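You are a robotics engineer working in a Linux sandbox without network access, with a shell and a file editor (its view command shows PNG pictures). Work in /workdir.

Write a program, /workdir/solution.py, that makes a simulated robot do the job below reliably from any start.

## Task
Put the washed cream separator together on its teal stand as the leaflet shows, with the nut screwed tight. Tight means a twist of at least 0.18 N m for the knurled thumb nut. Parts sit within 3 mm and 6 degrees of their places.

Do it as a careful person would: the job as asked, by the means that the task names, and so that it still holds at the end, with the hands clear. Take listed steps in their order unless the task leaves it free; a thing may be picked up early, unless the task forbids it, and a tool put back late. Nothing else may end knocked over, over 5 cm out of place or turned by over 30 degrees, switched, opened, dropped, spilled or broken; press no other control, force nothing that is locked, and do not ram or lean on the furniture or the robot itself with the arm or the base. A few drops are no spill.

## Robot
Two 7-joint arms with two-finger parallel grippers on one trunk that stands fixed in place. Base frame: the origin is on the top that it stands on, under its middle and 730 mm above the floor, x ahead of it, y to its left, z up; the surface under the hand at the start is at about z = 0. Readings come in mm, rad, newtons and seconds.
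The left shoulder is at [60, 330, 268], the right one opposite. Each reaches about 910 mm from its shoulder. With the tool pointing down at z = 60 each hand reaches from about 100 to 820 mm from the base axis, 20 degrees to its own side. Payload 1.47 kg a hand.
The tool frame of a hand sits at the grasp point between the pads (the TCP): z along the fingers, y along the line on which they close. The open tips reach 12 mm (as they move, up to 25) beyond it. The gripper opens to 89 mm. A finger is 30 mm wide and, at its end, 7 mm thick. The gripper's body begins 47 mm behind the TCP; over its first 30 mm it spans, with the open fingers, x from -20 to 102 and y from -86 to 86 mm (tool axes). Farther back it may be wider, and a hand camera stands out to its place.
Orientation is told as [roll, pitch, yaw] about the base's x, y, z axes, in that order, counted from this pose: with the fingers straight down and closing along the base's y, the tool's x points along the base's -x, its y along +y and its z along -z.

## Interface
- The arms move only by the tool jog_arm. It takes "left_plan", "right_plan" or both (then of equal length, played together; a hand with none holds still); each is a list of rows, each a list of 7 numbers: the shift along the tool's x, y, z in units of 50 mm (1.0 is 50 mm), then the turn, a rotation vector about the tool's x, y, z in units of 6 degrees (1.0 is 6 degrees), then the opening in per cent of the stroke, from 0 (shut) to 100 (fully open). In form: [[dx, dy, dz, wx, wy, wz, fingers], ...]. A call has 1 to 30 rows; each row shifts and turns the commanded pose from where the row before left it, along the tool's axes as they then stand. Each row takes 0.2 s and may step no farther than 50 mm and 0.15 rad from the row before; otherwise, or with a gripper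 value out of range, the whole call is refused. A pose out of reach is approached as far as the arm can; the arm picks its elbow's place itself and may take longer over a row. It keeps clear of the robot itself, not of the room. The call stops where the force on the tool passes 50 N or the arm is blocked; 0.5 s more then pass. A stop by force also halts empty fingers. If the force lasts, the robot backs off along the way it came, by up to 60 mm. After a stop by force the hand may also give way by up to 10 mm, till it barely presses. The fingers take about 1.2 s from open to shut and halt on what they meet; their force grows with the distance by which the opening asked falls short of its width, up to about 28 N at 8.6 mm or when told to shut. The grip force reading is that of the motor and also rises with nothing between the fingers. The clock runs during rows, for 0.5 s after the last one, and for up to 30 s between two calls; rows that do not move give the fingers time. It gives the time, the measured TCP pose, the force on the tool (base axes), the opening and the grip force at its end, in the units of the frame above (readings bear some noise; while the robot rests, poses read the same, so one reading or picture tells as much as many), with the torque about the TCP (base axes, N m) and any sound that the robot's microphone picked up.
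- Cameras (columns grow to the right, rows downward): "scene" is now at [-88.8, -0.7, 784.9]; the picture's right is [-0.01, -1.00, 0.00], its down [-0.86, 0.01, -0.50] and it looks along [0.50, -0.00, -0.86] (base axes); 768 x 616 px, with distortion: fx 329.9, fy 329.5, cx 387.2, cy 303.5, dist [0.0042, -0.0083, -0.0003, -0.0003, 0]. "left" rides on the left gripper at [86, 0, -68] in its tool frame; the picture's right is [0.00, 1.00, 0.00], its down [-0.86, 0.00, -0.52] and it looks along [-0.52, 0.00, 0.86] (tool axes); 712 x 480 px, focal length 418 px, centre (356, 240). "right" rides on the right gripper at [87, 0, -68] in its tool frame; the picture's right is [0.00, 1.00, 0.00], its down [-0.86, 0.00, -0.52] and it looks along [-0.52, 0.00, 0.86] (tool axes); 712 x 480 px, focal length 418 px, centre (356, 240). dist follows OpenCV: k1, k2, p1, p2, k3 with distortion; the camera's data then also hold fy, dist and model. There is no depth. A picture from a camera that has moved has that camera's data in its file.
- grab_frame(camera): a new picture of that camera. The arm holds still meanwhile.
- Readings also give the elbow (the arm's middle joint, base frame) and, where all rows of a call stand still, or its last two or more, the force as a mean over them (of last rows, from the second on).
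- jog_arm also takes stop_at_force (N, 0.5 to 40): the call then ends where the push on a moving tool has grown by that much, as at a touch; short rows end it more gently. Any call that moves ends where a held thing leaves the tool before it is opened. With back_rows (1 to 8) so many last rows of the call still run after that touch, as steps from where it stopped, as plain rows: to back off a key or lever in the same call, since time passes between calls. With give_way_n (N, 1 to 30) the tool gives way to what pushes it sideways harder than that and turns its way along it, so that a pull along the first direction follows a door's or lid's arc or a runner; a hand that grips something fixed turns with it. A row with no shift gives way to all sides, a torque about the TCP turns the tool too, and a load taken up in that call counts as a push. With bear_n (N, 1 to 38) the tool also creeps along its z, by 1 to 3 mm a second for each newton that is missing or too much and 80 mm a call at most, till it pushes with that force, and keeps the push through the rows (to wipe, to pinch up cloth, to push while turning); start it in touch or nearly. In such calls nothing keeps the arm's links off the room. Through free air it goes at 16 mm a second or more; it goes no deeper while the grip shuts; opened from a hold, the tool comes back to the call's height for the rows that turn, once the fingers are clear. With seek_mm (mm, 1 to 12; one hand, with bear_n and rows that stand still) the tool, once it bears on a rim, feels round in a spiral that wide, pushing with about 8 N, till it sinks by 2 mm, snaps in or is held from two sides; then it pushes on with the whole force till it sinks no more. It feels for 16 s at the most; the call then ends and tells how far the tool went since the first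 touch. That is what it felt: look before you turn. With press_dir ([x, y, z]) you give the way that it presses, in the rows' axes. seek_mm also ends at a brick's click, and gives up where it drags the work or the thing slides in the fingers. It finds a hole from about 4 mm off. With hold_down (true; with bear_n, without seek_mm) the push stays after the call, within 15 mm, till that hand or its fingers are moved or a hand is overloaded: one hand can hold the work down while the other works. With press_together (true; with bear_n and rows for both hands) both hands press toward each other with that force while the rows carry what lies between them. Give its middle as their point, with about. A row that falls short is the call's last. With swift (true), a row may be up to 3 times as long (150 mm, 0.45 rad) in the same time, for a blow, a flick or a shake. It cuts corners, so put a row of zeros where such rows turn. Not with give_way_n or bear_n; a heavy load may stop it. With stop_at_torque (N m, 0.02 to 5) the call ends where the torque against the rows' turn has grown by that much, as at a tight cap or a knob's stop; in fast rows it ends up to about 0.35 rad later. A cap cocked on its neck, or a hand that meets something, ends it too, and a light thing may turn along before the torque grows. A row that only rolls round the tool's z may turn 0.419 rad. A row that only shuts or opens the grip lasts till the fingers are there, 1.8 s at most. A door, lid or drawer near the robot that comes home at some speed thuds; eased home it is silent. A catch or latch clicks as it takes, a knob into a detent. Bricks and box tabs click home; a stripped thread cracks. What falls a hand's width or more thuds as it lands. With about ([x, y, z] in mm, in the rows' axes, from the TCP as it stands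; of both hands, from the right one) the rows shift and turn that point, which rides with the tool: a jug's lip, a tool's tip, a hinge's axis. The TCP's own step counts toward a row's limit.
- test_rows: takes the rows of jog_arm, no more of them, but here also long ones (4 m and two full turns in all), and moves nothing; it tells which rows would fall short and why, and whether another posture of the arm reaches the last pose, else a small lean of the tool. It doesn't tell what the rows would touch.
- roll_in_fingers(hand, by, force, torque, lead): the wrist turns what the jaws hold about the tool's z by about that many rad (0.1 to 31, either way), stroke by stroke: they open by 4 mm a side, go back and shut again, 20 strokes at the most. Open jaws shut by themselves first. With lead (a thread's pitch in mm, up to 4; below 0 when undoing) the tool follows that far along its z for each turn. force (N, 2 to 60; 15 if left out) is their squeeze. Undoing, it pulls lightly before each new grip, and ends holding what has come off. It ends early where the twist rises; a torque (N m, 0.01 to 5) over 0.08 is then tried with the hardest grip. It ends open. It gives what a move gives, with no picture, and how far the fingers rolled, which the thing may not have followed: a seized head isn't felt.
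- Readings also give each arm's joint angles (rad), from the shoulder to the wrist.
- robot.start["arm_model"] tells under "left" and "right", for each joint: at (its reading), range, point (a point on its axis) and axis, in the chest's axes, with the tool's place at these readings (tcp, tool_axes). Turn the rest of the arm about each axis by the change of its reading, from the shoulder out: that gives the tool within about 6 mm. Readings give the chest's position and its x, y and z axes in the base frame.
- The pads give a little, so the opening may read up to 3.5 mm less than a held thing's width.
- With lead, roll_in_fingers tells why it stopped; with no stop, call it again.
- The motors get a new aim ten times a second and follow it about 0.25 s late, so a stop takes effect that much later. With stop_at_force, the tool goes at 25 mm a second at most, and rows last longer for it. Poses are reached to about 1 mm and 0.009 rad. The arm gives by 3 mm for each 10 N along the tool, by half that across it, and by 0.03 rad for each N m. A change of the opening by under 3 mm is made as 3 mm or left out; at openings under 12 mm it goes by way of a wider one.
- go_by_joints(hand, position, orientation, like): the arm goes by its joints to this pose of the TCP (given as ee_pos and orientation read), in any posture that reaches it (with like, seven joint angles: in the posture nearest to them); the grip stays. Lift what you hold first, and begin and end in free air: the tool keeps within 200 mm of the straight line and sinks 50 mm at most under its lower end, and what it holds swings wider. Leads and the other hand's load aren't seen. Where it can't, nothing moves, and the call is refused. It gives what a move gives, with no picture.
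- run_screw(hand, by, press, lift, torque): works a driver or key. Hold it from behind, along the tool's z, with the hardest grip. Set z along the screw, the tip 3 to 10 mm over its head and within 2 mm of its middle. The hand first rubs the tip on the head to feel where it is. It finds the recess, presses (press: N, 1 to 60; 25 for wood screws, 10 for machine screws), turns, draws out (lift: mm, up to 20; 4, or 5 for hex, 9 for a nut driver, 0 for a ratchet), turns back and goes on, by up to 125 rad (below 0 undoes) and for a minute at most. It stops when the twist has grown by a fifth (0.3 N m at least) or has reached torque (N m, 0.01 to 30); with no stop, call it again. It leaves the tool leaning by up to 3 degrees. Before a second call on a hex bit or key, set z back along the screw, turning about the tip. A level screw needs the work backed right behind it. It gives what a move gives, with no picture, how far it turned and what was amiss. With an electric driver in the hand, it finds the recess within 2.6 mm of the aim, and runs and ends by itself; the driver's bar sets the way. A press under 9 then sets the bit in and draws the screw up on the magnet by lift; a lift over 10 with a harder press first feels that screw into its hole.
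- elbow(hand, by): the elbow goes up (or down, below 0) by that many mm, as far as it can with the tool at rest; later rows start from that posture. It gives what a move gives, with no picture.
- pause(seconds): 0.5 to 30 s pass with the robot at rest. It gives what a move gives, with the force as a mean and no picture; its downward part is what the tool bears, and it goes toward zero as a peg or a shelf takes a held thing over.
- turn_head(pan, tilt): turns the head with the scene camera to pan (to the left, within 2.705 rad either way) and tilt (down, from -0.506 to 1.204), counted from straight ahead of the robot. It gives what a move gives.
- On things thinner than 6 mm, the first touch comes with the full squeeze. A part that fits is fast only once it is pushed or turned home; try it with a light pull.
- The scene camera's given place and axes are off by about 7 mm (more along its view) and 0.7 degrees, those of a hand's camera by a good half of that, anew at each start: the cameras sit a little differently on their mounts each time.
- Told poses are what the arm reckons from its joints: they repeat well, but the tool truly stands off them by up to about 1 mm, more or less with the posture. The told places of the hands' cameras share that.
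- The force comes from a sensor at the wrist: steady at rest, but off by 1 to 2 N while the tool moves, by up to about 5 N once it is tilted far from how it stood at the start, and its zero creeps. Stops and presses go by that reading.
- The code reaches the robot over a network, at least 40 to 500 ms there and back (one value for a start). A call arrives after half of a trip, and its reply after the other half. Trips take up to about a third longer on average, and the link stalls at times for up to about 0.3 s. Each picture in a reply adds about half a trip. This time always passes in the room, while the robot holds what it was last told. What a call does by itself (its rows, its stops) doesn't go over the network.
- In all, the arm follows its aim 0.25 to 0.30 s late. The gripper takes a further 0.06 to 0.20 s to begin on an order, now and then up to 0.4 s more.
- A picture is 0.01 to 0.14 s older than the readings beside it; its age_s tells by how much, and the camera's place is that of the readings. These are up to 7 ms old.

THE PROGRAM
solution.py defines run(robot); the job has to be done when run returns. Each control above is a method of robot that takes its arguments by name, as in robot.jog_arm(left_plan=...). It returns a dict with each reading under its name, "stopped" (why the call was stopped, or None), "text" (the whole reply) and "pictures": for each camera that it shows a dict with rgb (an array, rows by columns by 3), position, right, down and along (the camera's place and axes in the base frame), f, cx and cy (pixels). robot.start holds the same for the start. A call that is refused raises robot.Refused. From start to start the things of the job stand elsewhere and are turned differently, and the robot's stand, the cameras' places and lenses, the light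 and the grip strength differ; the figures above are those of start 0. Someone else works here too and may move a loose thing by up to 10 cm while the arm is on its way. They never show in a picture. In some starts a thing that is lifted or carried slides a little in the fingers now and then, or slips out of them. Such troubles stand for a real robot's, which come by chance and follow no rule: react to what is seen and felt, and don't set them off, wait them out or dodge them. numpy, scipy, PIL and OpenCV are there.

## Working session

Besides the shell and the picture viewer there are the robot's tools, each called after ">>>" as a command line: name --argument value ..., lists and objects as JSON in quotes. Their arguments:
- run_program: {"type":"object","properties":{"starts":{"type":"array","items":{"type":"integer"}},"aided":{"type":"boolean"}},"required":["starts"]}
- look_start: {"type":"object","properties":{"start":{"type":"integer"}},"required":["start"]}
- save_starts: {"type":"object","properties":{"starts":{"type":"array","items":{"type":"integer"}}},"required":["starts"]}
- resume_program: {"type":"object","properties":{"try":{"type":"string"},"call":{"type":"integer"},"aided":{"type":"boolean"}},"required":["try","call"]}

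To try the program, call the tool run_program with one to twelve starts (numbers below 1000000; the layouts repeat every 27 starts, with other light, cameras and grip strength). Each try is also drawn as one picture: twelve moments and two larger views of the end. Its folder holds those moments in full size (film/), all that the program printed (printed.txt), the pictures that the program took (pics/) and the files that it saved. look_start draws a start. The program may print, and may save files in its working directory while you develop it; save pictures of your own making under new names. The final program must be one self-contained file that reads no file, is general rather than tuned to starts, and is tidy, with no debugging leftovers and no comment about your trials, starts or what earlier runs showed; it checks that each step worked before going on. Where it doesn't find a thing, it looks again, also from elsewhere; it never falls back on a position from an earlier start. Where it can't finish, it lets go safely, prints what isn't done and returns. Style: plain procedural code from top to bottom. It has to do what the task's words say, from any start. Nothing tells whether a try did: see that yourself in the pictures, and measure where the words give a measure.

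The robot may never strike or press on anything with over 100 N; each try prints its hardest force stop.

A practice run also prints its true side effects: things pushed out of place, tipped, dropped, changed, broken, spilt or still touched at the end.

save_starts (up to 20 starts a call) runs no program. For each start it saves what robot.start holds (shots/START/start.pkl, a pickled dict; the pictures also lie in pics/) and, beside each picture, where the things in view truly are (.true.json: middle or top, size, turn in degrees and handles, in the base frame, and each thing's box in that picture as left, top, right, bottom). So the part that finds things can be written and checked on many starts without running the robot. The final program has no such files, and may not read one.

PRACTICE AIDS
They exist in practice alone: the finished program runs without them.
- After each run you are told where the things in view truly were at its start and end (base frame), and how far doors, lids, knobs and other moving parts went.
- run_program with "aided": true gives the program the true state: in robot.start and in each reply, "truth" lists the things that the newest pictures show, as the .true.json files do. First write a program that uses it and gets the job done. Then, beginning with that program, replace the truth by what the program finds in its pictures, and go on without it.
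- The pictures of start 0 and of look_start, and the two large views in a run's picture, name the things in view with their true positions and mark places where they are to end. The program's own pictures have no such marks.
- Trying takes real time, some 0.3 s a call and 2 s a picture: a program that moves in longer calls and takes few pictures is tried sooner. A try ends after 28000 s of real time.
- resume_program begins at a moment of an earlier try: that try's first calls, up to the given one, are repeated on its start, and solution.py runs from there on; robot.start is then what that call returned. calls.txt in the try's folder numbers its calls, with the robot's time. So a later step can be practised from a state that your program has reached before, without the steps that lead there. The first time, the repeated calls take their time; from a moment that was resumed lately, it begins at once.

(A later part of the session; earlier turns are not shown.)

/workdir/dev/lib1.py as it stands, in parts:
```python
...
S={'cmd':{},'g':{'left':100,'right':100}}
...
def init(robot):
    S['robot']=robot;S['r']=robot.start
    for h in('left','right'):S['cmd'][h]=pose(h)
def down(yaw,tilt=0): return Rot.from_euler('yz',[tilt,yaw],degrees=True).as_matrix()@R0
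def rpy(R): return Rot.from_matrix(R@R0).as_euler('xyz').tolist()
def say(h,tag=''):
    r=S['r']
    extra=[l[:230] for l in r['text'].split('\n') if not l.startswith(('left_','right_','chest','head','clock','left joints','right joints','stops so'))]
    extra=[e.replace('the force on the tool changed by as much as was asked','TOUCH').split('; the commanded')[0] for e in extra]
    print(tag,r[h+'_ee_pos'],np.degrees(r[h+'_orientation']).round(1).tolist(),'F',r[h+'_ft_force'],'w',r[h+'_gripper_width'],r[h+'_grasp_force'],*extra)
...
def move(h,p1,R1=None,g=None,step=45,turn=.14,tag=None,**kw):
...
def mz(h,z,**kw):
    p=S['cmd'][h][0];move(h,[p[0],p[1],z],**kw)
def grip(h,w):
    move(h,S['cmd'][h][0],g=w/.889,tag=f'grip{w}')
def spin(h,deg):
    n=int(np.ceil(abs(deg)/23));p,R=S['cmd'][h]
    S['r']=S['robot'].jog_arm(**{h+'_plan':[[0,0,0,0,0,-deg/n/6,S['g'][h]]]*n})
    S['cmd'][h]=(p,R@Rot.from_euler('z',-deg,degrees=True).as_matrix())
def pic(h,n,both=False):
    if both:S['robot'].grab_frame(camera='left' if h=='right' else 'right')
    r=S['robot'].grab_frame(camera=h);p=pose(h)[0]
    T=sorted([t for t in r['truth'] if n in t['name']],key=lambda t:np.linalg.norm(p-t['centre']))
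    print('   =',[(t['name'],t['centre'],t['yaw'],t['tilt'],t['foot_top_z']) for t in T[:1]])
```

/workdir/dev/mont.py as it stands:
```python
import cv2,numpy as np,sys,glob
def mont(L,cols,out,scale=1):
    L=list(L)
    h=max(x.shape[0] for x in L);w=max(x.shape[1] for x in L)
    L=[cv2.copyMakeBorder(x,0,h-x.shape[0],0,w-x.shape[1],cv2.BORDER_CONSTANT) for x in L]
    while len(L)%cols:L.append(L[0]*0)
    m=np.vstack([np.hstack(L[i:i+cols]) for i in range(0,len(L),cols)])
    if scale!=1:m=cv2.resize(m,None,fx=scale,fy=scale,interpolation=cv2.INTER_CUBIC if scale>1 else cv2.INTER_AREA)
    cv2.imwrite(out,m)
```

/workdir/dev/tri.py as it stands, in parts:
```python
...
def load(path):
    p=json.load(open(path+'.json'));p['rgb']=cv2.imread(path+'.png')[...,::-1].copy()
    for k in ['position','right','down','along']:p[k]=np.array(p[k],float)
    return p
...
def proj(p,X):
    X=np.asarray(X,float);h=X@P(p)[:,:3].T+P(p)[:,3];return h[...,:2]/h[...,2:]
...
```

```bash
cd /workdir; sed 's/\.0\b//g; s/, /,/g' runs/008_start0/printed.txt | cut -c1-200 | awk 'NR<42 || /^down/ || /stopped/ || /^to/'
```

```text
gw [549.7,-200.2,349.9] [-0.1,0,-178.2] F [0.1,0,-0.1] w 88.8 0.2
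gw [549.7,-200.2,349.9] [-0.1,0,-178.2] F [0.1,0,0] w 88.8 0
gw [549.7,-200.2,349.9] [-0.1,0,-178.2] F [0.1,-0.1,-0.1] w 88.8 0.1
gw [550.8,-200,349.9] [-0.1,0,-178.2] F [-0.1,-0.1,-0.1] w 88.8 0.1
gw [550.8,-200,350] [-0.1,0,-178.2] F [-0.1,-0.1,-0.1] w 88.8 0
gw [550.8,-200,350] [-0.1,0,-178.2] F [0,-0.2,-0.1] w 88.8 0.1
gw [550.8,-200,350] [-0.1,0,-178.2] F [0,-0.1,-0.2] w 88.8 0
gw [550.8,-200,350] [-0.1,0,-178.2] F [-0.1,-0.1,-0.1] w 88.8 0.1
to [631. -58. 230.] [631.6,-59.6,230.9] [0.2,30,-178.1] F [-0.6,0.1,0.1] w 72 0
seal [631.9,-57.9,45.8] [0.2,30,-178.1] F [-0.5,-0.1,0.4] w 72 0.1
grip55 [631.7,-57.9,46] [0.2,30,-178.1] F [-0.8,-0.1,0.9] w 58.8 9
to [631. -58.  70.] [631.1,-57.4,68.4] [0,30,-178.1] F [-0.9,0.1,-0.1] w 54.9 0 stopped in row 5 (right hand): the held thing left the tool
up [631.5,-57.6,259.3] [0.1,30,-178.1] F [-0.7,-0.3,0.2] w 54.9 0.1
   = [('rubber bowl seal',[631,-58,28],136,0,[26,29])]
over [418.8,-65.1,214.1] [0.1,30.1,-178.1] F [-0.6,-0.3,0] w 54.9 0.1
   = [('rubber bowl seal',[631,-58,28],136,0,[26,29])]
down [417.8,-64.8,127.5] [0,30.1,-178.1] F [-0.7,-0.2,0.4] w 54.9 0.1 stopped in row 24 (right hand): TOUCH
   = [('rubber bowl seal',[631,-58,28],136,0,[26,29])]
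grip72 [418.1,-64.6,127.7] [0,30,-178.1] F [-0.5,-0.2,0.4] w 72 0
   = [('rubber bowl seal',[631,-58,28],136,0,[26,29])]
to [ 695. -118.  230.] [694.4,-117.8,231.8] [0.2,0.1,-178.1] F [0,-0.2,0.1] w 40 0.1
distr [694.7,-118.7,62.9] [0.3,0.2,-178.1] F [0.1,0,0.1] w 40 0.1 the right upper arm leant on something,up to 31 N hardest press of base,trunk or arm so far: 31 N
grip0 [695.2,-119,63.4] [0.3,0,-178.3] F [0.1,-0.5,0.3] w 18.5 28.1 the right upper arm leant on something,up to 33 N hardest press of base,trunk or arm so far: 33 N
to [ 695. -118.   84.] [694.4,-118.3,85.7] [0.3,-0.2,-178.2] F [0,-0.2,-0.3] w 18.5 27.9 the right upper arm leant on something,up to 32 N hardest press of base,trunk or arm so far: 33 N
up [691.5,-111.6,262.9] [-0.5,0.9,-177.2] F [0.1,-0.2,0] w 18.5 27.8 the right upper arm leant on something,up to 48 N hardest press of base,trunk or arm so far: 45 N stopped in row 4 (right hand): th
   = [('milk distributor',[692,-111,235],138,1,[211,258])]
to [419. -65. 260.] [419.5,-66.5,258.4] [-0.5,0.8,-177.3] F [0.3,-0.3,-0.2] w 18.5 27.8 the right upper arm leant on something,up to 15 N hardest press of base,trunk or arm so far: 45 N
over [419.3,-65.9,245.1] [-0.5,0.9,-177.1] F [-0.1,-0.3,-0.1] w 18.5 27.7 hardest press of base,trunk or arm so far: 45 N
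   = [('milk distributor',[420,-66,217],138,1,[193,240])]
down [418.8,-65.6,218.2] [-0.5,0.8,-177.2] F [-0.5,-0.1,-0.3] w 18.5 27.7 hardest press of base,trunk or arm so far: 45 N stopped in row 8 (right hand): TOUCH
   = [('milk distributor',[419,-65,190],138,1,[167,213])]
grip40 [418.9,-65.5,218.4] [-0.6,0.8,-177.2] F [-0.1,-0.2,0.1] w 39.6 0 hardest press of base,trunk or arm so far: 45 N
   = [('milk distributor',[419,-65,126],138,0,[103,149])]
cone [557.2,-136.5,42.6] [0.2,30,-177.8] F [-0.7,-0.2,0.4] w 65.7 0.1 hardest press of base,trunk or arm so far: 45 N
grip0 [557,-136.4,42.8] [0.2,30,-177.9] F [-0.8,-0.2,0.8] w 51.2 27.3 hardest press of base,trunk or arm so far: 45 N
up [558.3,-135.7,258.8] [0.2,30,-177.8] F [-0.7,-0.2,0.2] w 51.2 27.5 hardest press of base,trunk or arm so far: 45 N
   = [('cone disc',[560,-135,253],135,4,[243,263])]
over [418.1,-66,214.7] [0.2,30,-177.8] F [-0.5,-0.2,0.3] w 51.2 26.8 hardest press of base,trunk or arm so far: 45 N
   = [('cone disc',[420,-66,209],135,4,[199,219])]
down [418,-65.4,127.5] [0.2,30,-177.8] F [-1.4,0,0.9] w 51.2 27.4 hardest press of base,trunk or arm so far: 45 N stopped in row 24 (right hand): TOUCH
   = [('cone disc',[420,-65,122],134,4,[112,132])]
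to [418. -65. 230.] [417,-66.7,230.3] [0.1,30,-177.9] F [-0.6,-0.3,0.4] w 60.1 0 hardest press of base,trunk or arm so far: 45 N
to [ 487. -211.   83.] [485.4,-212.3,82.3] [0.2,30,-177.8] F [-0.5,-0.4,0.5] w 65.7 0 hardest press of base,trunk or arm so far: 45 N
down [417.3,-65.7,134.1] [0.2,30,-177.8] F [-0.8,-0.3,0.3] w 51.2 27.5 hardest press of base,trunk or arm so far: 45 N stopped in row 22 (right hand): TOUCH
to [418. -65. 230.] [417.3,-66.8,230] [0.1,30,-177.8] F [-0.4,-0.1,0.4] w 60.5 0.1 hardest press of base,trunk or arm so far: 45 N
to [418. -65. 260.] [416.3,-66.1,259.8] [0.2,29.9,-177.9] F [-0.5,-0.2,0.1] w 51.2 27.7 hardest press of base,trunk or arm so far: 45 N
down [416.8,-66.6,138.2] [0.2,29.9,-177.8] F [-0.6,-0.5,0.1] w 51.2 27.5 hardest press of base,trunk or arm so far: 45 N stopped in row 21 (right hand): TOUCH
to [418. -65. 230.] [416.4,-66.7,230.6] [0.1,29.9,-177.9] F [-0.8,-0.5,0.3] w 60.1 0.1 hardest press of base,trunk or arm so far: 45 N
to [ 551. -271.   83.] [549.7,-273.5,83.2] [0.2,29.9,-177.9] F [-0.8,-0.3,0.3] w 66 0.1 hardest press of base,trunk or arm so far: 45 N
to [ 551. -271.   68.] [549.3,-272.7,68.4] [0.2,29.9,-177.8] F [-0.8,-0.3,-0.1] w 51.2 27.5 hardest press of base,trunk or arm so far: 45 N
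down [417,-66.8,141.4] [0.1,29.9,-177.9] F [-0.4,-0.1,0.2] w 51.2 27.2 hardest press of base,trunk or arm so far: 45 N stopped in row 21 (right hand): TOUCH
to [ 615. -332.   68.] [613.7,-333.7,68.5] [0.2,29.9,-177.8] F [-0.8,-0.5,-0.3] w 50.8 27 hardest press of base,trunk or arm so far: 45 N
down [416.8,-67.1,142.6] [0.1,29.9,-177.8] F [-0.6,-0.1,1] w 50.8 27.6 hardest press of base,trunk or arm so far: 45 N stopped in row 20 (right hand): TOUCH
to [ 687. -255.  230.] [685.3,-255.9,230.2] [0.2,29.9,-177.8] F [-0.7,-0.4,0.1] w 65.7 0.1 hardest press of base,trunk or arm so far: 45 N
to [ 687. -255.   83.] [685.6,-257,82.9] [0.2,29.9,-177.8] F [-0.7,-0.2,0.2] w 65.7 0 hardest press of base,trunk or arm so far: 45 N
to [ 687. -255.   68.] [685,-257,67.7] [0.1,29.9,-177.8] F [-0.5,-0.4,0.1] w 50.8 27.9 hardest press of base,trunk or arm so far: 45 N
to [418. -65. 260.] [415.8,-66.3,259.7] [0.2,29.9,-177.8] F [-0.5,-0.5,0.3] w 50.8 27.9 hardest press of base,trunk or arm so far: 45 N
down [416.4,-66,147.1] [0.1,29.9,-177.8] F [-1,0,0.9] w 50.8 28.1 hardest press of base,trunk or arm so far: 45 N stopped in row 19 (right hand): TOUCH
to [ 759. -178.   83.] [757.3,-178.9,82.7] [0.1,29.9,-177.8] F [-0.6,-0.6,0.1] w 65.7 0.1 hardest press of base,trunk or arm so far: 45 N
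to [ 759. -178.   68.] [757.3,-179.5,66.9] [0.1,29.9,-177.9] F [-0.5,-0.5,0.1] w 50.8 27.2 hardest press of base,trunk or arm so far: 45 N
down [417.6,-65.7,150.6] [0.1,29.9,-177.9] F [-0.5,-0.7,1.5] w 50.8 26.8 hardest press of base,trunk or arm so far: 45 N stopped in row 19 (right hand): TOUCH
down [418.5,-65.9,153.2] [0.1,29.9,-177.9] F [-0.7,-0.6,1] w 50.8 26.9 hardest press of base,trunk or arm so far: 45 N stopped in row 17 (right hand): TOUCH
down [417.7,-66.5,172.8] [-0.1,-0.4,-177.8] F [-0.7,1,1.4] w 26 27.3 hardest press of base,trunk or arm so far: 45 N stopped in row 12 (right hand): TOUCH
to [ 752. -315.  230.] [748.3,-314.1,230.4] [0.2,-0.1,-178] F [0.2,-0.7,0] w 54 0.1 right hand out of reach,approached as far as the arm can: row 10 (row 10: the arm is stretched; short by 4 mm and 0 
to [ 752. -315.  129.] [748.4,-314.6,129.2] [0.1,-0.3,-177.9] F [0,-0.4,0.2] w 54 0 hardest press of base,trunk or arm so far: 45 N
to [ 752. -315.  114.] [748.8,-314.4,113.9] [0.1,-0.2,-177.9] F [0.2,-0.7,-0.5] w 34.1 27.9 hardest press of base,trunk or arm so far: 45 N
to [419. -65. 260.] [417.9,-65.4,238.8] [0.3,1,-178.1] F [7.1,-3.9,6.5] w 32.8 28.2 hardest press of base,trunk or arm so far: 45 N
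down [417.1,-64.8,247.5] [0.4,0.9,-178.3] F [4.6,-1.6,3.8] w 32.8 27.8 hardest press of base,trunk or arm so far: 45 N stopped in row 2 (right hand): TOUCH
to [419. -65. 230.] [414.1,-64.2,228] [0.4,0.1,-177.7] F [0.1,-0.4,0.4] w 54.3 0.2 heard: thud,thud hardest press of base,trunk or arm so far: 45 N
to [ 500. -300.  260.] [495.5,-298.1,258.3] [0.4,0.1,-177.8] F [-0.1,-0.6,0.1] w 54.3 0.1 hardest press of base,trunk or arm so far: 45 N
```

```bash
cd /workdir; grep -o "right hand out of reach.*" runs/008_start0/printed.txt | cut -c1-400; grep "^up" runs/008_start0/printed.txt | tail -1 | cut -c1-100; cd dev; python3 -c "
from mont import *
f=sorted(glob.glob('../runs/008_start0/pics/*.png'))[3:]
g=sorted(glob.glob('../runs/008_start0/film/*.png'))
mont([cv2.imread(f[i])[::-1,::-1] for i in [12,13,15]]+[cv2.imread(g[i])[:480,56:] for i in [1,7,8]],3,'a.png',.8)"
```

```text
right hand out of reach, approached as far as the arm can: row 10 (row 10: the arm is stretched; short by 4.0 mm and 0.0 rad) the right upper arm leant on something, up to 12 N hardest press of base, trunk or arm so far: 45 N
right hand out of reach, approached as far as the arm can: row 4 (row 4: joint 1 at its end (1 is at the shoulder); short by 25.0 mm and 0.0 rad) hardest press of base, trunk or arm so far: 45 N
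up [747.1, -312.9, 235.4] [0.3, -0.1, -177.7] F [0.0, -0.8, -0.3] w 34.1 27.8 right hand out of reac
```

View /workdir/dev/a.png

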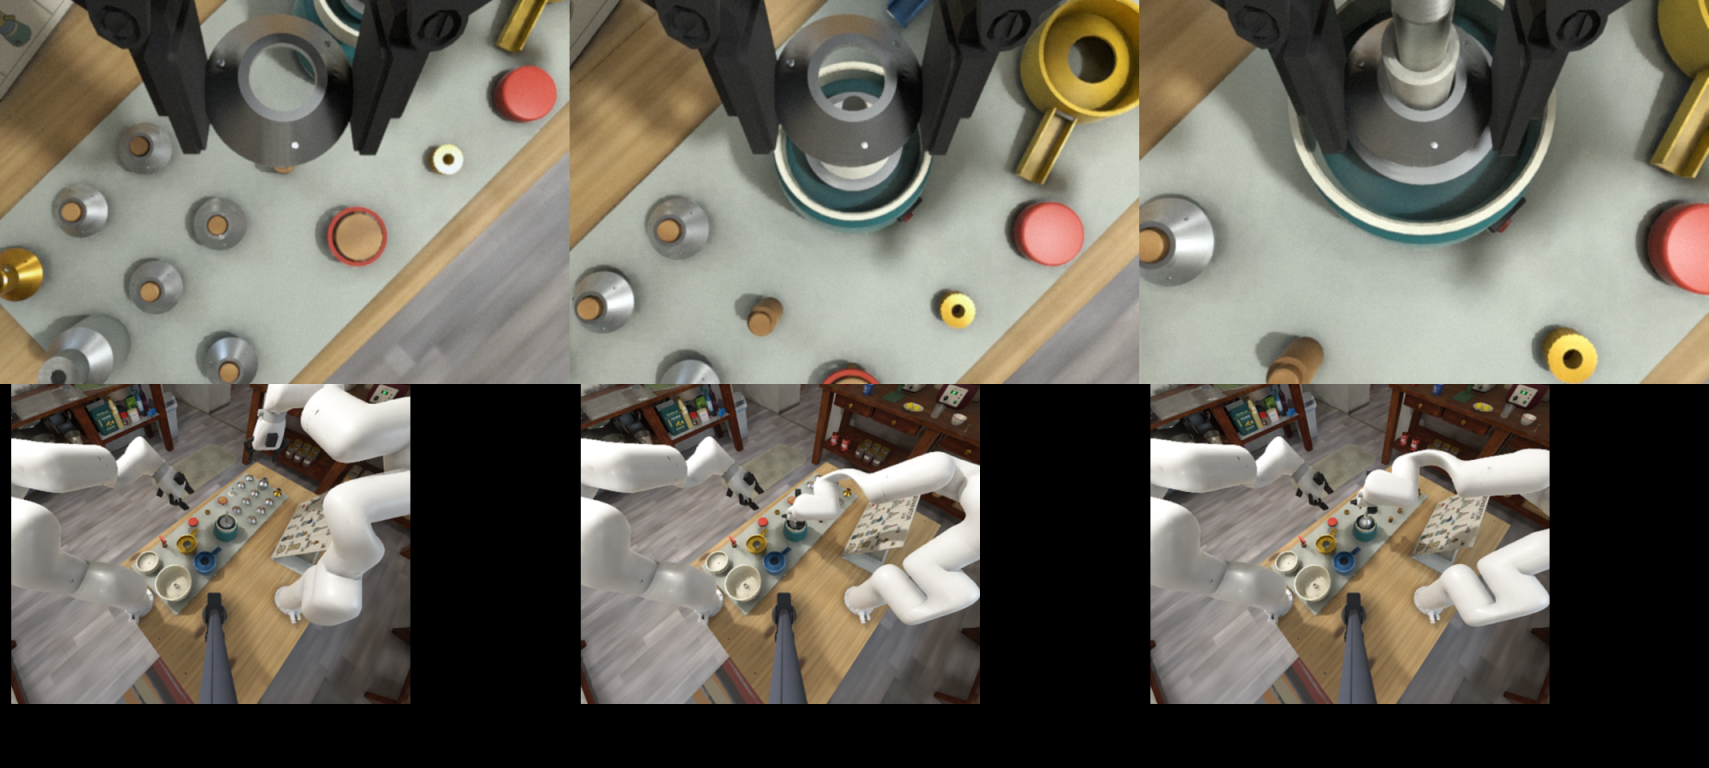

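```bash
cd /workdir/dev; cat > leaf.py <<'E'
import pickle,numpy as np,cv2,json
from tri import proj
from mont import mont
W,H,L=425,302,np.radians(29.7)
def corners(x,y,a):
    t=np.stack([np.cos(a),np.sin(a),0*a],-1);b=np.stack([np.sin(a)*np.sin(L),-np.cos(a)*np.sin(L),np.cos(L)+0*a],-1)
    c=np.stack([x,y,5+0*x],-1)
    return np.stack([c-t*W/2,c+t*W/2,c+t*W/2+b*H,c-t*W/2+b*H],-2)
out=[];res=[]
for s in range(27):
    d=pickle.load(open(f'../shots/{s}/start.pkl','rb'))
    def score(G):
        K=corners(*G.T);tot=0
        for cam in ['scene','right']:
            p=d['pictures'][cam];im=cv2.GaussianBlur(np.log(p['rgb'].astype(np.float32)+20),(0,0),1.5 if cam=='scene' else 4)
            gx=cv2.Sobel(im,cv2.CV_32F,1,0);gy=cv2.Sobel(im,cv2.CV_32F,0,1)
            for i in range(4):
                A=proj(p,K[:,i,None]+(K[:,(i+1)%4]-K[:,i])[:,None]*np.linspace(.02,.98,14)[:,None])
                t=np.gradient(A,axis=1);t/=np.linalg.norm(t,axis=-1,keepdims=True)
                ok=(A[...,0]>0)&(A[...,1]>0)&(A[...,0]<im.shape[1]-1)&(A[...,1]<im.shape[0]-1)
                u=np.where(ok,A[...,0],0).astype(int);v=np.where(ok,A[...,1],0).astype(int)
                gn=np.linalg.norm(gx[v,u]*t[...,1:]-gy[v,u]*t[...,:1],axis=-1);gt=np.linalg.norm(gx[v,u]*t[...,:1]+gy[v,u]*t[...,1:],axis=-1)
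                tot=tot+(ok*(np.clip(gn-3*gt,0,.5 if cam=='scene' else .2)*(1 if cam=='scene' else 2)-.1)).sum(1)
        return tot
    G=np.array(np.meshgrid(np.arange(360,540,6),np.arange(-500,-320,6),np.radians(np.arange(-65,-5,2)))).reshape(3,-1).T
    g=G[score(G).argmax()]
    G=g+np.array(np.meshgrid(np.arange(-10,11,2),np.arange(-10,11,2),np.radians(np.arange(-3,3,.5)))).reshape(3,-1).T
    g=G[score(G).argmax()];K=corners(*g);res.append(K)
    st=json.load(open(f'../shots/{s}/pics/000_scene.true.json'))['things'][0]
    e=K[0]+(K[3]-K[0])*np.linspace(.8,1,5)[:,None]-[60,-330,0]
    print(s,g[:2],round(np.degrees(g[2])),st['centre'][:2],'top near',K[3,:2].round(),'far',K[2,:2].round(),'dist',np.hypot(*e[:,:2].T).min().round(),'az',round(np.degrees(np.arctan2(e[-1,1],e[-1,0]))),'q1',d['right_joint angles'][0])
    p=d['pictures']['scene'];im=p['rgb'][...,::-1].copy();cv2.polylines(im,[proj(p,K).astype(np.int32)],True,(255,0,255));out.append(im[150:450,470:768])
pickle.dump(res,open('leaf.pkl','wb'))
mont(out,7,'a.png',.8)
E
python3 leaf.py
```

```text
0 [ 444. -410.] -33 [419.0, -65.0] top near [ 184. -420.] far [ 541. -651.] dist 153.0 az -36 q1 1.072
1 [ 510. -462.] -56 [424.0, -71.0] top near [ 268. -367.] far [ 503. -722.] dist 211.0 az -10 q1 -1.471
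2 [ 368. -368.] -26 [440.0, -87.0] top near [ 112. -412.] far [ 495. -595.] dist 85.0 az -58 q1 1.065
3 [ 534. -392.] -46 [453.0, -80.0] top near [ 279. -341.] far [ 572. -649.] dist 219.0 az -3 q1 1.096
4 [ 520. -432.] -45 [432.0, -62.0] top near [ 264. -388.] far [ 564. -688.] dist 212.0 az -16 q1 1.103
5 [ 482. -410.] -51 [431.0, -61.0] top near [ 232. -339.] far [ 499. -669.] dist 172.0 az -3 q1 1.344
6 [ 446. -446.] -40 [456.0, -94.0] top near [ 187. -426.] far [ 515. -697.] dist 159.0 az -37 q1 1.096
7 [ 436. -400.] -26 [424.0, -72.0] top near [ 179. -439.] far [ 559. -629.] dist 156.0 az -42 q1 1.354
8 [ 484. -434.] -54 [419.0, -61.0] top near [ 238. -350.] far [ 488. -694.] dist 179.0 az -6 q1 1.306
9 [ 484. -458.] -54 [444.0, -75.0] top near [ 237. -376.] far [ 490. -718.] dist 183.0 az -15 q1 -1.059
10 [ 514. -458.] -48 [428.0, -51.0] top near [ 260. -402.] far [ 547. -716.] dist 213.0 az -20 q1 1.126
11 [ 420. -418.] -29 [456.0, -80.0] top near [ 162. -446.] far [ 533. -652.] dist 147.0 az -49 q1 1.112
12 [ 426. -416.] -34 [452.0, -91.0] top near [ 166. -419.] far [ 516. -660.] dist 138.0 az -40 q1 1.066
13 [ 496. -466.] -54 [425.0, -69.0] top near [ 251. -380.] far [ 498. -726.] dist 197.0 az -15 q1 1.061
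14 [ 516. -410.] -38 [459.0, -94.0] top near [ 257. -395.] far [ 589. -659.] dist 207.0 az -18 q1 1.108
15 [ 536. -428.] -36 [466.0, -107.0] top near [ 276. -426.] far [ 622. -673.] dist 237.0 az -24 q1 1.087
16 [ 514. -324.] -46 [457.0, -101.0] top near [ 259. -275.] far [ 554. -581.] dist 206.0 az 15 q1 -1.019
17 [ 446. -454.] -57 [464.0, -94.0] top near [ 205. -357.] far [ 436. -714.] dist 147.0 az -11 q1 1.442
18 [ 478. -420.] -53 [460.0, -99.0] top near [ 230. -343.] far [ 489. -680.] dist 170.0 az -4 q1 1.047
19 [ 494. -424.] -34 [429.0, -73.0] top near [ 234. -429.] far [ 586. -667.] dist 200.0 az -30 q1 1.037
20 [ 464. -462.] -46 [432.0, -80.0] top near [ 208. -415.] far [ 506. -718.] dist 171.0 az -30 q1 1.047
21 [ 470. -490.] -57 [439.0, -72.0] top near [ 229. -393.] far [ 460. -750.] dist 180.0 az -21 q1 1.332
22 [ 504. -432.] -46 [457.0, -89.0] top near [ 249. -381.] far [ 542. -689.] dist 196.0 az -15 q1 1.087
23 [ 470. -422.] -55 [447.0, -95.0] top near [ 226. -334.] far [ 469. -682.] dist 166.0 az -1 q1 1.056
24 [ 406. -418.] -35 [443.0, -59.0] top near [ 146. -419.] far [ 494. -662.] dist 121.0 az -46 q1 1.463
25 [ 472. -496.] -52 [425.0, -73.0] top near [ 223. -421.] far [ 485. -756.] dist 187.0 az -29 q1 1.061
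26 [ 528. -470.] -59 [434.0, -61.0] top near [ 290. -365.] far [ 509. -729.] dist 233.0 az -9 q1 1.091
```

View /workdir/dev/a.png

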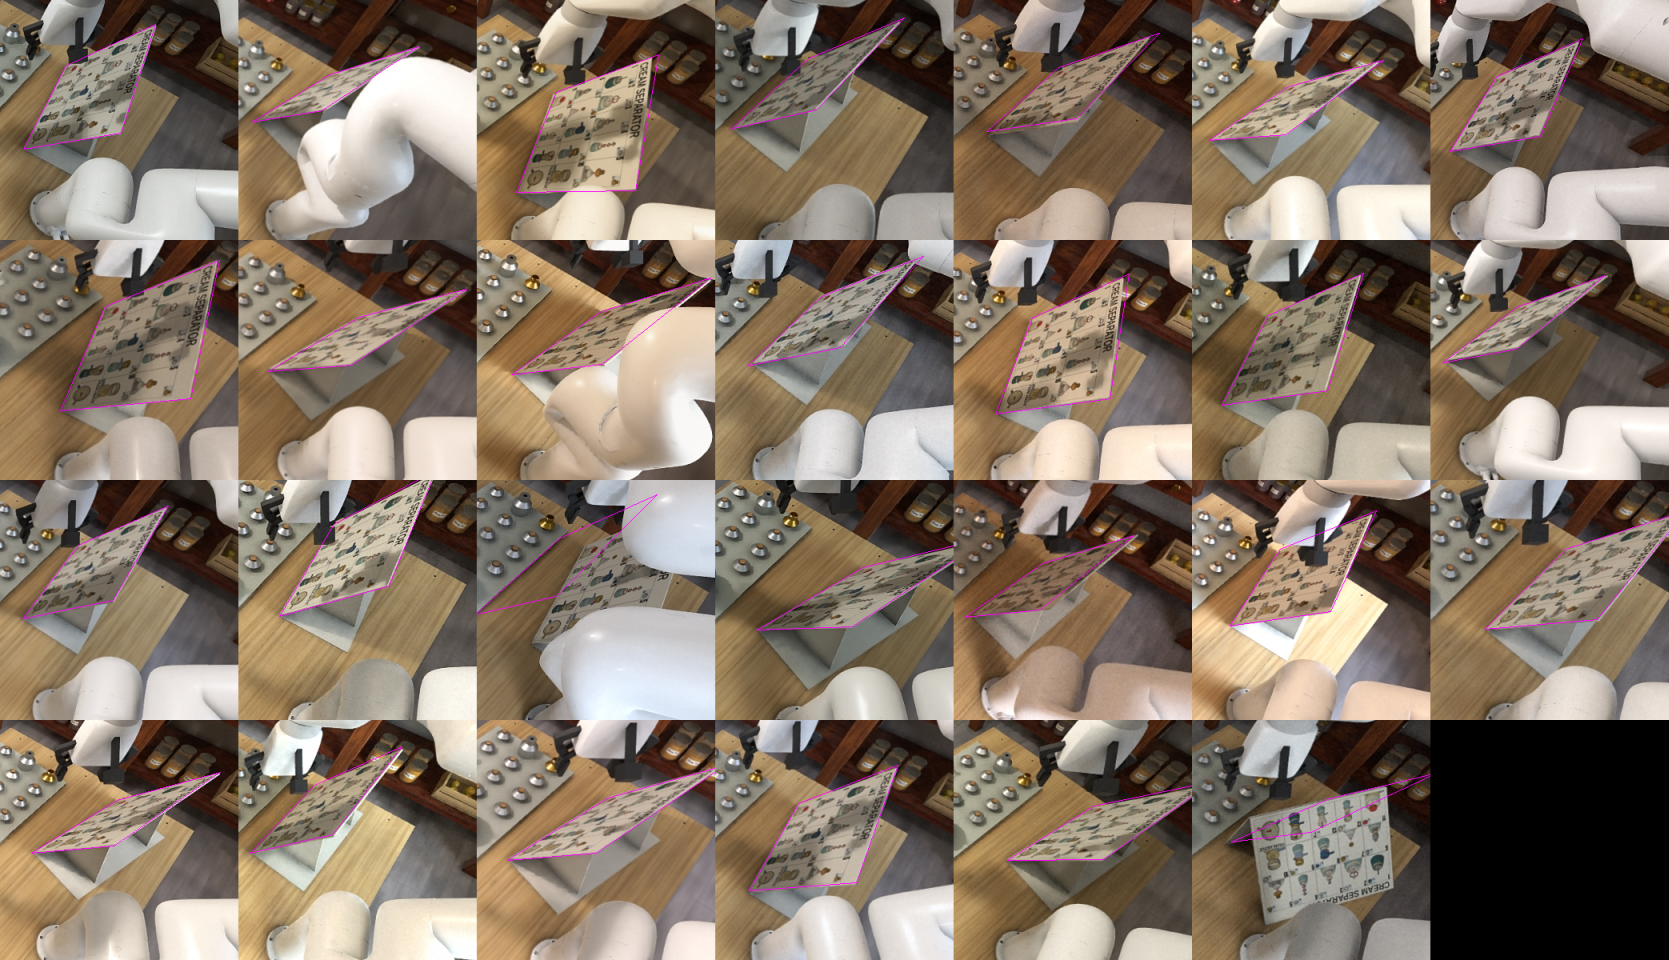

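```bash
cd /workdir/dev; python3 -c "
from mont import *
import pickle
D=[pickle.load(open(f'../shots/{s}/start.pkl','rb'))['pictures'] for s in (2,16,26)]
mont([cv2.resize(d['scene']['rgb'][170:480,440:,::-1],None,fx=1.7,fy=1.7) for d in D]+[cv2.resize(d['right']['rgb'][::-1,::-1,::-1],None,fx=.78,fy=.78) for d in D],3,'a.png',1)"
```

```text
(no output)
```

View /workdir/dev/a.png

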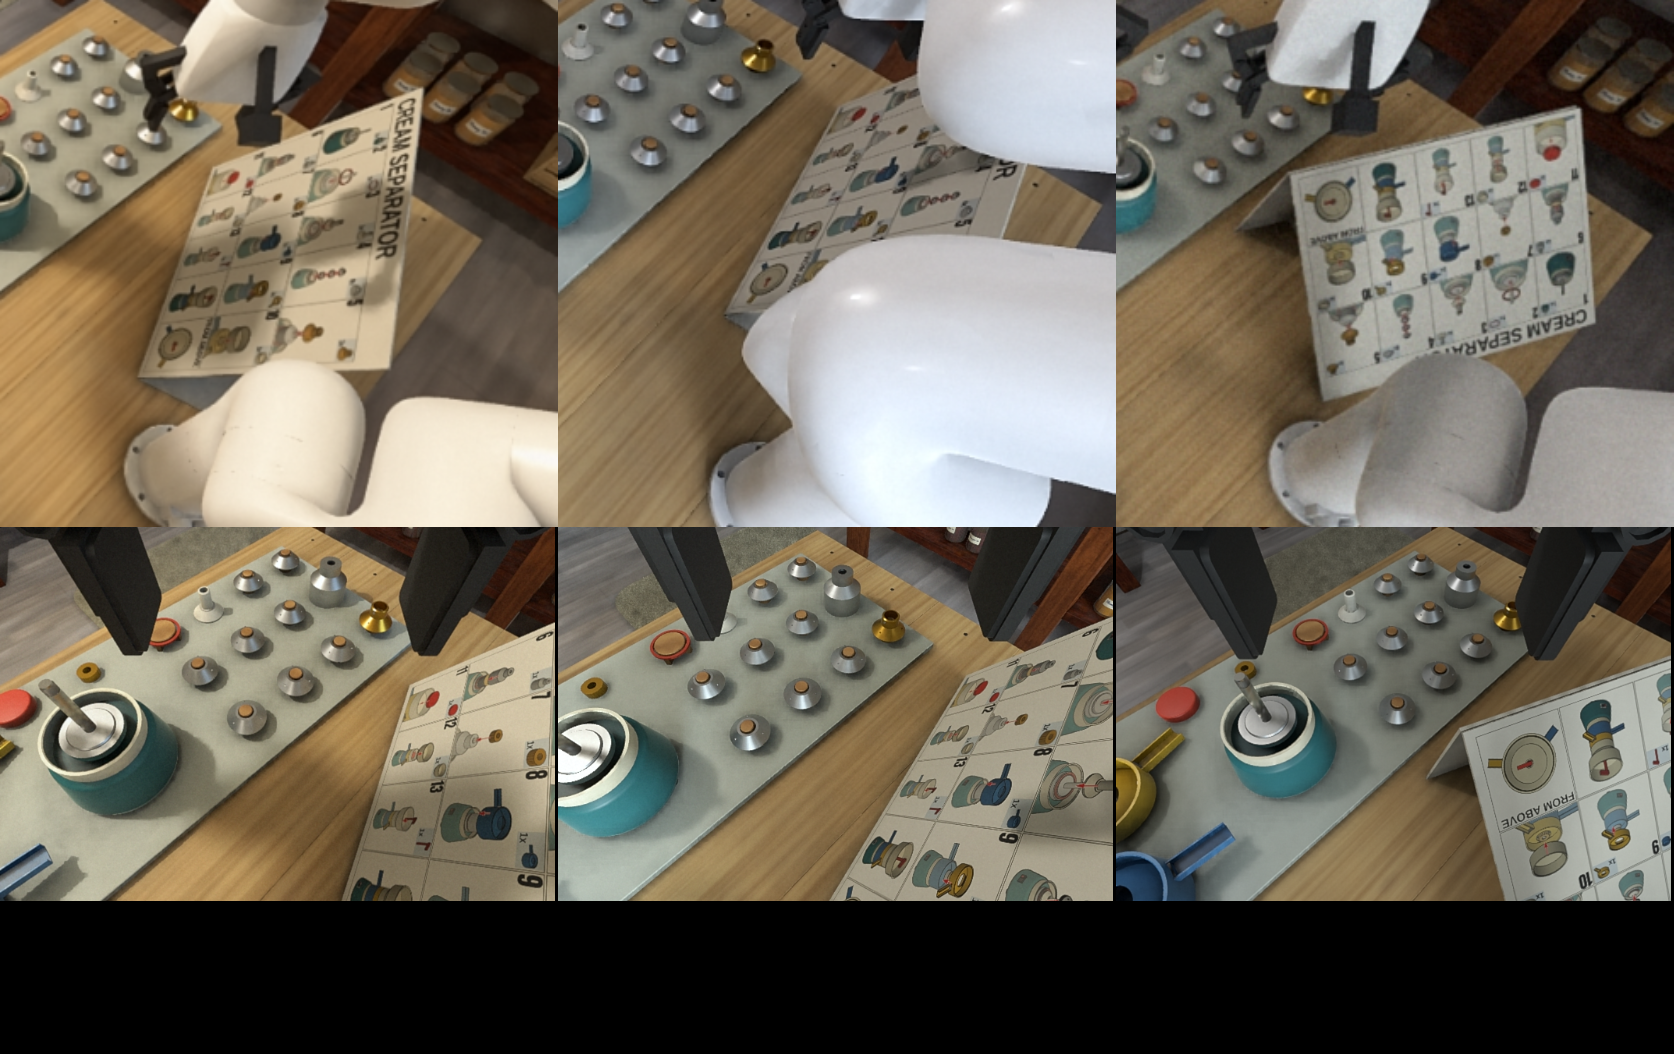

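```bash
cd /workdir
cat >> dev/lib1.py <<'E'
from scipy.optimize import least_squares
def fk(h,q):
    m=S['robot'].start.get('arm_model',S.get('model'))[h];R=np.eye(3);t=np.zeros(3);pts=[]
    for a,b,ax,pt in zip(q,m['at'],m['axis'],m['point']):
        pts.append(R@pt+t);Q=cv2.Rodrigues(np.array(ax)*(a-b))[0];t=t+R@(pt-Q@pt);R=R@Q
    c=np.array([0,0,268.])
    return R@m['tcp']+t+c,R@np.array(m['tool_axes']).T,np.array(pts)+c
def ik(h,p,R,like,wt):
    like=np.array(like,float);lo,hi=np.array(S['robot'].start.get('arm_model',S.get('model'))[h]['range']).T
    def f(q):
        a,b,_=fk(h,q);return np.r_[a-p,200*cv2.Rodrigues(R.T@b)[0].ravel(),(q-like)*wt]
    s=least_squares(f,like,bounds=(lo+.05,hi-.05));return s.x,np.linalg.norm(s.fun[:6])
def goj(h,p,R,like,wt,tag='goj'):
    q,e=ik(h,np.array(p,float),R,like,np.array(wt));q0=np.array(S['r'][h+'_joint angles']);t0=S['r']['clock']
    path=np.array([fk(h,q0+(q-q0)*t)[0] for t in np.linspace(0,1,11)])
    try:S['r']=S['robot'].go_by_joints(hand=h,position=[float(x) for x in p],orientation=rpy(R),like=q.tolist())
    except S['robot'].Refused as x:print('REFUSED',x);return move(h,p,R)
    S['cmd'][h]=(np.array(p,float),R);say(h,f'{tag} {p}');print('     want',q.round(2),round(e,1),'got',S['r'][h+'_joint angles'],'zmin',path[:,2].min().round(),'dt',round(S['r']['clock']-t0,1))
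E
cat dev/lib1.py > solution.py; cat >> solution.py <<'E'
def run(robot):
    init(robot);h='right'
    C=np.array([418.9,-65.1]);a=np.radians(136.95);M=np.array([[np.cos(a),-np.sin(a)],[np.sin(a),np.cos(a)]])
    goj('left',[560,110,130],down(280,-30),[.6,0,0,2,0,1.3,2],[.01,.01,1,.01,.01,.01,.01]) if 0 else None
    move('left',[480,130,260],down(20))
    spin('left',260)
    move('left',[590,90,110],down(285,-34))
    like=[2.7,-.6,-2.3,2,-.3,1,0];wt=[1,.3,.01,.01,1,.01,.01]
    J=lambda:print('   q',S['r']['right_joint angles'],S['r']['right_elbow'])
    goj(h,[419,-65,260],down(182),like,wt)
    for p,t in [([824,-237,120],34),([419,-65,260],34),([419,-65,220],0),([681,-391,120],14),([419,-65,260],14),([488,-211,100],0),([824,-237,120],34)]:
        move(h,[p[0],p[1],260],down(182,t));J();mz(h,p[2],tag='jog');J();mz(h,260);J()
    for p,t in [([419,-65,260],34),([681,-391,200],14),([419,-65,260],14),([824,-237,200],34),([419,-65,260],0),([631,-57,200],0)]:
        goj(h,p,down(182,t),like,wt)
    grip(h,72)
    for z,w in [(42,0),(38,54)]:
        mz(h,70);mz(h,z,step=10,tag='down');pic(h,'seal',True);grip(h,w);pic(h,'seal',True)
        for d in [2,4,8,20,40]:
            mz(h,z+d,step=3,tag='up');pic(h,'seal',True)
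        mz(h,z+1,step=4,stop_at_force=4);grip(h,72)
    print(' '*1500+'.')
E
```

```text
(no output)
```

>>> run_program --starts '[0]' --aided true

```text
start 0: the program ran to its end; ended at 118 s after 80 calls; force stops 0; side effects: none; picture: runs/009_start0/film.png
truly, at the start (base frame, mm): separator stand middle [419.0, -65.0, 96.0], turned 137.0 degrees; rubber bowl seal middle [631.0, -57.0, 28.0], turned 137.0 degrees; milk distributor middle [695.0, -117.0, 35.0], turned 137.0 degrees; cone disc middle [760.0, -177.0, 36.0], turned 137.0 degrees; cone disc middle [824.0, -237.0, 36.0], turned 137.0 degrees; cone disc middle [559.0, -134.0, 36.0], turned 137.0 degrees; cone disc middle [624.0, -194.0, 36.0], turned 137.0 degrees; cone disc middle [688.0, -254.0, 36.0], turned 137.0 degrees; cone disc middle [488.0, -211.0, 36.0], turned 137.0 degrees; cone disc middle [552.0, -271.0, 36.0], turned 137.0 degrees; cone disc middle [617.0, -331.0, 36.0], turned 137.0 degrees; brass parting disc middle [681.0, -391.0, 44.0], turned 137.0 degrees; bowl hood middle [753.0, -314.0, 45.0], turned 137.0 degrees; skim milk pan middle [246.0, 21.0, 41.0], turned -43.0 degrees; cream pan middle [358.0, 122.0, 30.0], turned -23.0 degrees; float chamber middle [236.0, 311.0, 32.0], turned 137.0 degrees
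truly, at the end (base frame, mm): separator stand middle [414.0, -73.0, 96.0], turned 136.0 degrees; rubber bowl seal middle [628.0, -57.0, 26.0], turned 138.0 degrees; milk distributor middle [689.0, -131.0, 35.0], turned 136.0 degrees; cone disc middle [751.0, -193.0, 36.0], turned 136.0 degrees; cone disc middle [814.0, -254.0, 36.0], turned 136.0 degrees; cone disc middle [552.0, -146.0, 36.0], turned 136.0 degrees; cone disc middle [615.0, -207.0, 36.0], turned 136.0 degrees; cone disc middle [678.0, -269.0, 36.0], turned 136.0 degrees; cone disc middle [480.0, -220.0, 36.0], turned 136.0 degrees; cone disc middle [543.0, -282.0, 36.0], turned 136.0 degrees; cone disc middle [606.0, -343.0, 36.0], turned 136.0 degrees; brass parting disc middle [670.0, -404.0, 44.0], turned 136.0 degrees; bowl hood middle [743.0, -329.0, 45.0], turned 136.0 degrees; skim milk pan middle [243.0, 16.0, 41.0], turned -44.0 degrees; cream pan middle [357.0, 115.0, 30.0], turned -24.0 degrees; float chamber middle [238.0, 306.0, 32.0], turned 136.0 degrees
 -63.0, 27.0], 138.0, 28, [8.0, 47.0])]
up [633.0, -63.1, 47.0] [1.5, -0.2, -178.6] F [-8.4, -11.6, 15.3] w 56.8 8.5
   = [('rubber bowl seal', [630.0, -63.0, 27.0], 138.0, 28, [8.0, 47.0])]
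up [633.0, -63.3, 47.1] [1.3, -0.2, -178.5] F [-7.1, -10.8, 12.2] w 56.4 7.3
   = [('rubber bowl seal', [630.0, -63.0, 27.0], 138.0, 28, [8.0, 47.0])]
up [632.9, -63.8, 47.0] [1.1, -0.2, -178.4] F [-5.0, -10.3, 7.1] w 56.0 6.3
   = [('rubber bowl seal', [630.0, -63.0, 27.0], 138.0, 28, [8.0, 47.0])]
up [632.0, -58.4, 56.6] [0.0, -0.1, -178.0] F [0.6, -0.8, 0.6] w 54.0 0.0
   = [('rubber bowl seal', [628.0, -57.0, 26.0], 138.0, 26, [7.0, 45.0])]
up [631.7, -57.3, 77.4] [-0.1, 0.0, -178.1] F [0.0, -0.5, -0.2] w 54.0 0.0
   = [('rubber bowl seal', [628.0, -57.0, 26.0], 138.0, 26, [7.0, 45.0])]
to [631.7 -57.5  39. ] [631.9, -57.2, 53.3] [0.0, -0.1, -178.1] F [0.1, -0.6, 0.7] w 54.0 0.1 stopped in row 9 (right hand): TOUCH
grip72 [631.9, -57.0, 53.3] [-0.1, 0.0, -178.1] F [0.0, -0.4, 0.2] w 72.0 0.2
                                                                                                                                                                                                                                                                                                                                                                                                                                                                                                                                                                                                                                                                                                                                                                                                                                                                                                                                                                                                                                                                                                                                                                                                                                                                                                                                                                                                                                                                                                                                                            .
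```

```bash
cd /workdir; sed 's/\.0\b//g; s/, /,/g' runs/009_start0/printed.txt | cut -c1-200
```

```text
goj [419,-65,260] [418.8,-64.6,259.5] [-0.1,0.2,-177.7] F [0,-0.1,-0.1] w 88.8 0.1
     want [ 2.83  0.16 -2.24  2.05  0.13  1.19  0.49] 0 got [2.679,0.202,-2.115,2.058,0.187,1.192,0.447] zmin 182 dt 4.4
   q [2.81,-0.791,-2.4,1.216,-0.794,0.78,0.49] [294,-373.1,446.9]
jog [823.8,-237,120.3] [0.1,33.9,-178.1] F [-0.8,-0.1,0.2] w 88.8 0
   q [2.801,-0.963,-2.461,1.323,-1.049,0.557,0.695] [320,-387,402.1]
   q [2.768,-0.826,-2.309,1.204,-0.88,0.817,0.52] [297,-381.1,441]
   q [2.89,0.663,-2.182,2.515,0.304,0.571,0.476] [-81,-249,518]
jog [418.9,-65,259.9] [0.1,33.8,-178.1] F [-0.6,0,0.3] w 88.8 0
   q [2.89,0.661,-2.182,2.515,0.304,0.571,0.476] [-80.9,-249.9,517.9]
   q [2.89,0.661,-2.182,2.515,0.304,0.571,0.476] [-80.9,-249.9,517.9]
   q [2.543,0.257,-2.004,2.053,0.248,1.211,0.4] [42.9,-261,557]
jog [418.2,-64.7,219.5] [0.1,-0.1,-177.9] F [0.1,0,0.1] w 88.8 0.1
   q [2.538,0.188,-1.957,2.138,0.197,1.086,0.445] [58,-269.8,559.9]
   q [2.546,0.26,-2.009,2.056,0.25,1.208,0.398] [42.1,-261,557.1]
   q [2.356,-0.445,-2.306,1.595,-0.358,1.009,0.082] [199,-413.9,517]
jog [680.7,-390.6,120.3] [-0.1,14.2,-178.2] F [-0.3,-0.1,0.8] w 88.8 0
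   q [2.423,-0.593,-2.436,1.787,-0.522,0.691,0.192] [230.9,-434,489]
   q [2.367,-0.431,-2.327,1.602,-0.344,1.004,0.075] [198.1,-410.9,518.9]
   q [2.646,0.536,-2.098,2.248,0.412,0.988,0.304] [-29.9,-229.9,534.1]
jog [418.8,-65,260.3] [-0.1,14.1,-178.2] F [-0.2,-0.1,0] w 88.8 0.1
   q [2.646,0.536,-2.098,2.248,0.412,0.988,0.304] [-29.9,-229.9,534.1]
   q [2.646,0.536,-2.098,2.248,0.412,0.988,0.304] [-29.9,-229.9,534.1]
   q [2.41,0.188,-2.204,2.065,0.162,1.19,0.101] [69.9,-282.1,562]
jog [488.3,-212.6,100.6] [0.1,0,-178] F [0,-0.2,0.3] w 88.8 0.1
   q [2.445,-0.195,-2.169,2.306,-0.241,0.742,0.41] [154,-352,550.1]
   q [2.372,0.195,-2.168,2.059,0.173,1.199,0.096] [69.9,-279.1,561]
   q [2.813,-0.782,-2.412,1.223,-0.782,0.764,0.485] [293,-372.9,448]
jog [823.3,-237.1,120.6] [0,34.1,-178] F [-0.7,0,0.2] w 88.8 0.1
   q [2.8,-0.958,-2.466,1.332,-1.049,0.546,0.696] [319,-387,402.9]
   q [2.751,-0.833,-2.281,1.213,-0.906,0.819,0.531] [297.1,-385,440]
goj [419,-65,260] [419.1,-65.1,259.8] [-0.1,33.7,-178] F [-0.6,-0.2,0.3] w 88.8 0
     want [ 3.    0.58 -2.29  2.53  0.12  0.54  0.61] 0 got [2.957,0.613,-2.244,2.522,0.201,0.553,0.55] zmin 259 dt 3.4
goj [681,-391,200] [681.2,-391.5,199.4] [-0.1,14.1,-178.1] F [-0.1,-0.4,0.2] w 88.8 0
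     want [ 2.46 -0.45 -2.47  1.71 -0.33  0.85  0.07] 0 got [2.393,-0.482,-2.379,1.705,-0.394,0.859,0.106] zmin 200 dt 2.4
goj [419,-65,260] [419.3,-64.8,260.2] [0,13.8,-177.8] F [-0.1,-0.2,0.2] w 88.8 0
     want [ 2.98  0.35 -2.36  2.26  0.14  0.93  0.51] 0 got [2.857,0.393,-2.255,2.253,0.215,0.944,0.449] zmin 199 dt 2.9
goj [824,-237,200] [825.4,-237.7,199.9] [-0.1,33.8,-178.2] F [-0.9,-0.9,0.3] w 88.8 0.1
     want [ 3.   -0.75 -2.77  1.33 -0.53  0.55  0.41] 0 got [2.962,-0.768,-2.704,1.314,-0.593,0.572,0.44] zmin 200 dt 2.5
goj [419,-65,260] [419.7,-65.4,260.8] [0.1,0,-177.9] F [0.2,-0.2,0.1] w 88.8 0.1
     want [ 2.83  0.16 -2.24  2.05  0.13  1.19  0.49] 0 got [2.73,0.18,-2.159,2.049,0.159,1.197,0.468] zmin 199 dt 2.2
goj [631,-57,200] [630.5,-57.5,200.6] [0,0,-178] F [0.1,-0.3,0] w 88.8 0
     want [ 3.   -0.8  -2.2   1.27 -0.63  1.38  0.74] 0 got [2.981,-0.817,-2.149,1.269,-0.67,1.393,0.754] zmin 200 dt 3
grip72 [630.4,-57.5,200.5] [0,0,-178] F [0.1,-0.3,0.1] w 72 0
down [631,-57.2,42.2] [0,0,-177.9] F [-0.1,-0.3,0.1] w 72 0
   = [('rubber bowl seal',[631,-57,28],137,0,[26,29])]
grip0 [631.1,-57.6,42.6] [0,0,-178] F [-0.1,-0.5,0.3] w 58.8 27.5
   = [('rubber bowl seal',[631,-58,28],137,0,[26,29])]
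up [630.9,-57.5,44.8] [0,0,-178] F [0,-0.3,0.1] w 58.8 27.3
   = [('rubber bowl seal',[631,-58,30],137,0,[28,31])]
up [631.8,-56.9,49.5] [-0.1,0.2,-178] F [-2.1,-1.3,5.4] w 46 28.4
   = [('rubber bowl seal',[630,-57,33],134,0,[31,34])]
up [631.8,-56.9,49.5] [-0.1,0.2,-178] F [1,1.2,-1.1] w 46 27.6
   = [('rubber bowl seal',[630,-57,33],134,0,[31,34])]
up [631.5,-58.1,49.8] [0,0.1,-178.1] F [9.8,5.9,-21.9] w 46 27.1
   = [('rubber bowl seal',[630,-58,33],133,0,[31,34])]
up [631.7,-57.5,81.9] [-0.1,0,-178] F [0,-0.4,0.1] w 0.4 1.5 stopped in row 7 (right hand): the held thing left the tool
   = [('rubber bowl seal',[634,-57,26],130,25,[10,42])]
to [631.7 -57.5  43. ] [632.2,-57.2,55.7] [-0.1,0,-178] F [0.5,-0.2,0.7] w 0 22.5 stopped in row 9 (right hand): TOUCH
grip72 [631.4,-57.6,55.5] [-0.1,0.1,-178.3] F [0.1,-0.5,0.1] w 72 0.1
down [631.7,-57.1,43.1] [0.5,0.2,-178.4] F [-3.1,-2.4,9.5] w 73.6 3.6 the right upper arm leant on something,up to 6 N
   = [('rubber bowl seal',[630,-63,27],137,27,[8,47])]
grip54 [633,-62.9,46.8] [1.7,-0.2,-178.7] F [-9.6,-12.1,18.2] w 57.2 9.3 the right upper arm leant on something,up to 8 N
   = [('rubber bowl seal',[630,-63,27],138,28,[8,47])]
up [633,-63.1,47] [1.5,-0.2,-178.6] F [-8.4,-11.6,15.3] w 56.8 8.5
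   = [('rubber bowl seal',[630,-63,27],138,28,[8,47])]
up [633,-63.3,47.1] [1.3,-0.2,-178.5] F [-7.1,-10.8,12.2] w 56.4 7.3
   = [('rubber bowl seal',[630,-63,27],138,28,[8,47])]
up [632.9,-63.8,47] [1.1,-0.2,-178.4] F [-5,-10.3,7.1] w 56 6.3
   = [('rubber bowl seal',[630,-63,27],138,28,[8,47])]
up [632,-58.4,56.6] [0,-0.1,-178] F [0.6,-0.8,0.6] w 54 0
   = [('rubber bowl seal',[628,-57,26],138,26,[7,45])]
up [631.7,-57.3,77.4] [-0.1,0,-178.1] F [0,-0.5,-0.2] w 54 0
   = [('rubber bowl seal',[628,-57,26],138,26,[7,45])]
to [631.7 -57.5  39. ] [631.9,-57.2,53.3] [0,-0.1,-178.1] F [0.1,-0.6,0.7] w 54 0.1 stopped in row 9 (right hand): TOUCH
grip72 [631.9,-57,53.3] [-0.1,0,-178.1] F [0,-0.4,0.2] w 72 0.2
                                                                                                                                                                                                        
```

```bash
cd /workdir/dev; python3 -c "
from mont import *
f=sorted(glob.glob('../runs/009_start0/pics/*.png'))[3:]
g=sorted(glob.glob('../runs/009_start0/film/*.png'));print(g[-4:])
mont([cv2.imread(f[i])[::-1,::-1][:330,130:580] for i in [3,5,7,13]]+[cv2.imread(f[i])[::-1,::-1][100:430,130:580] for i in [2,6]]+[cv2.resize(cv2.imread(g[i])[110:330,220:520],None,fx=1.5,fy=1.5) for i in [0,10]],4,'a.png',1)"
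```

```text
['../runs/009_start0/film/08_93s.png', '../runs/009_start0/film/09_98s.png', '../runs/009_start0/film/10_110s.png', '../runs/009_start0/film/11_118s.png']
```

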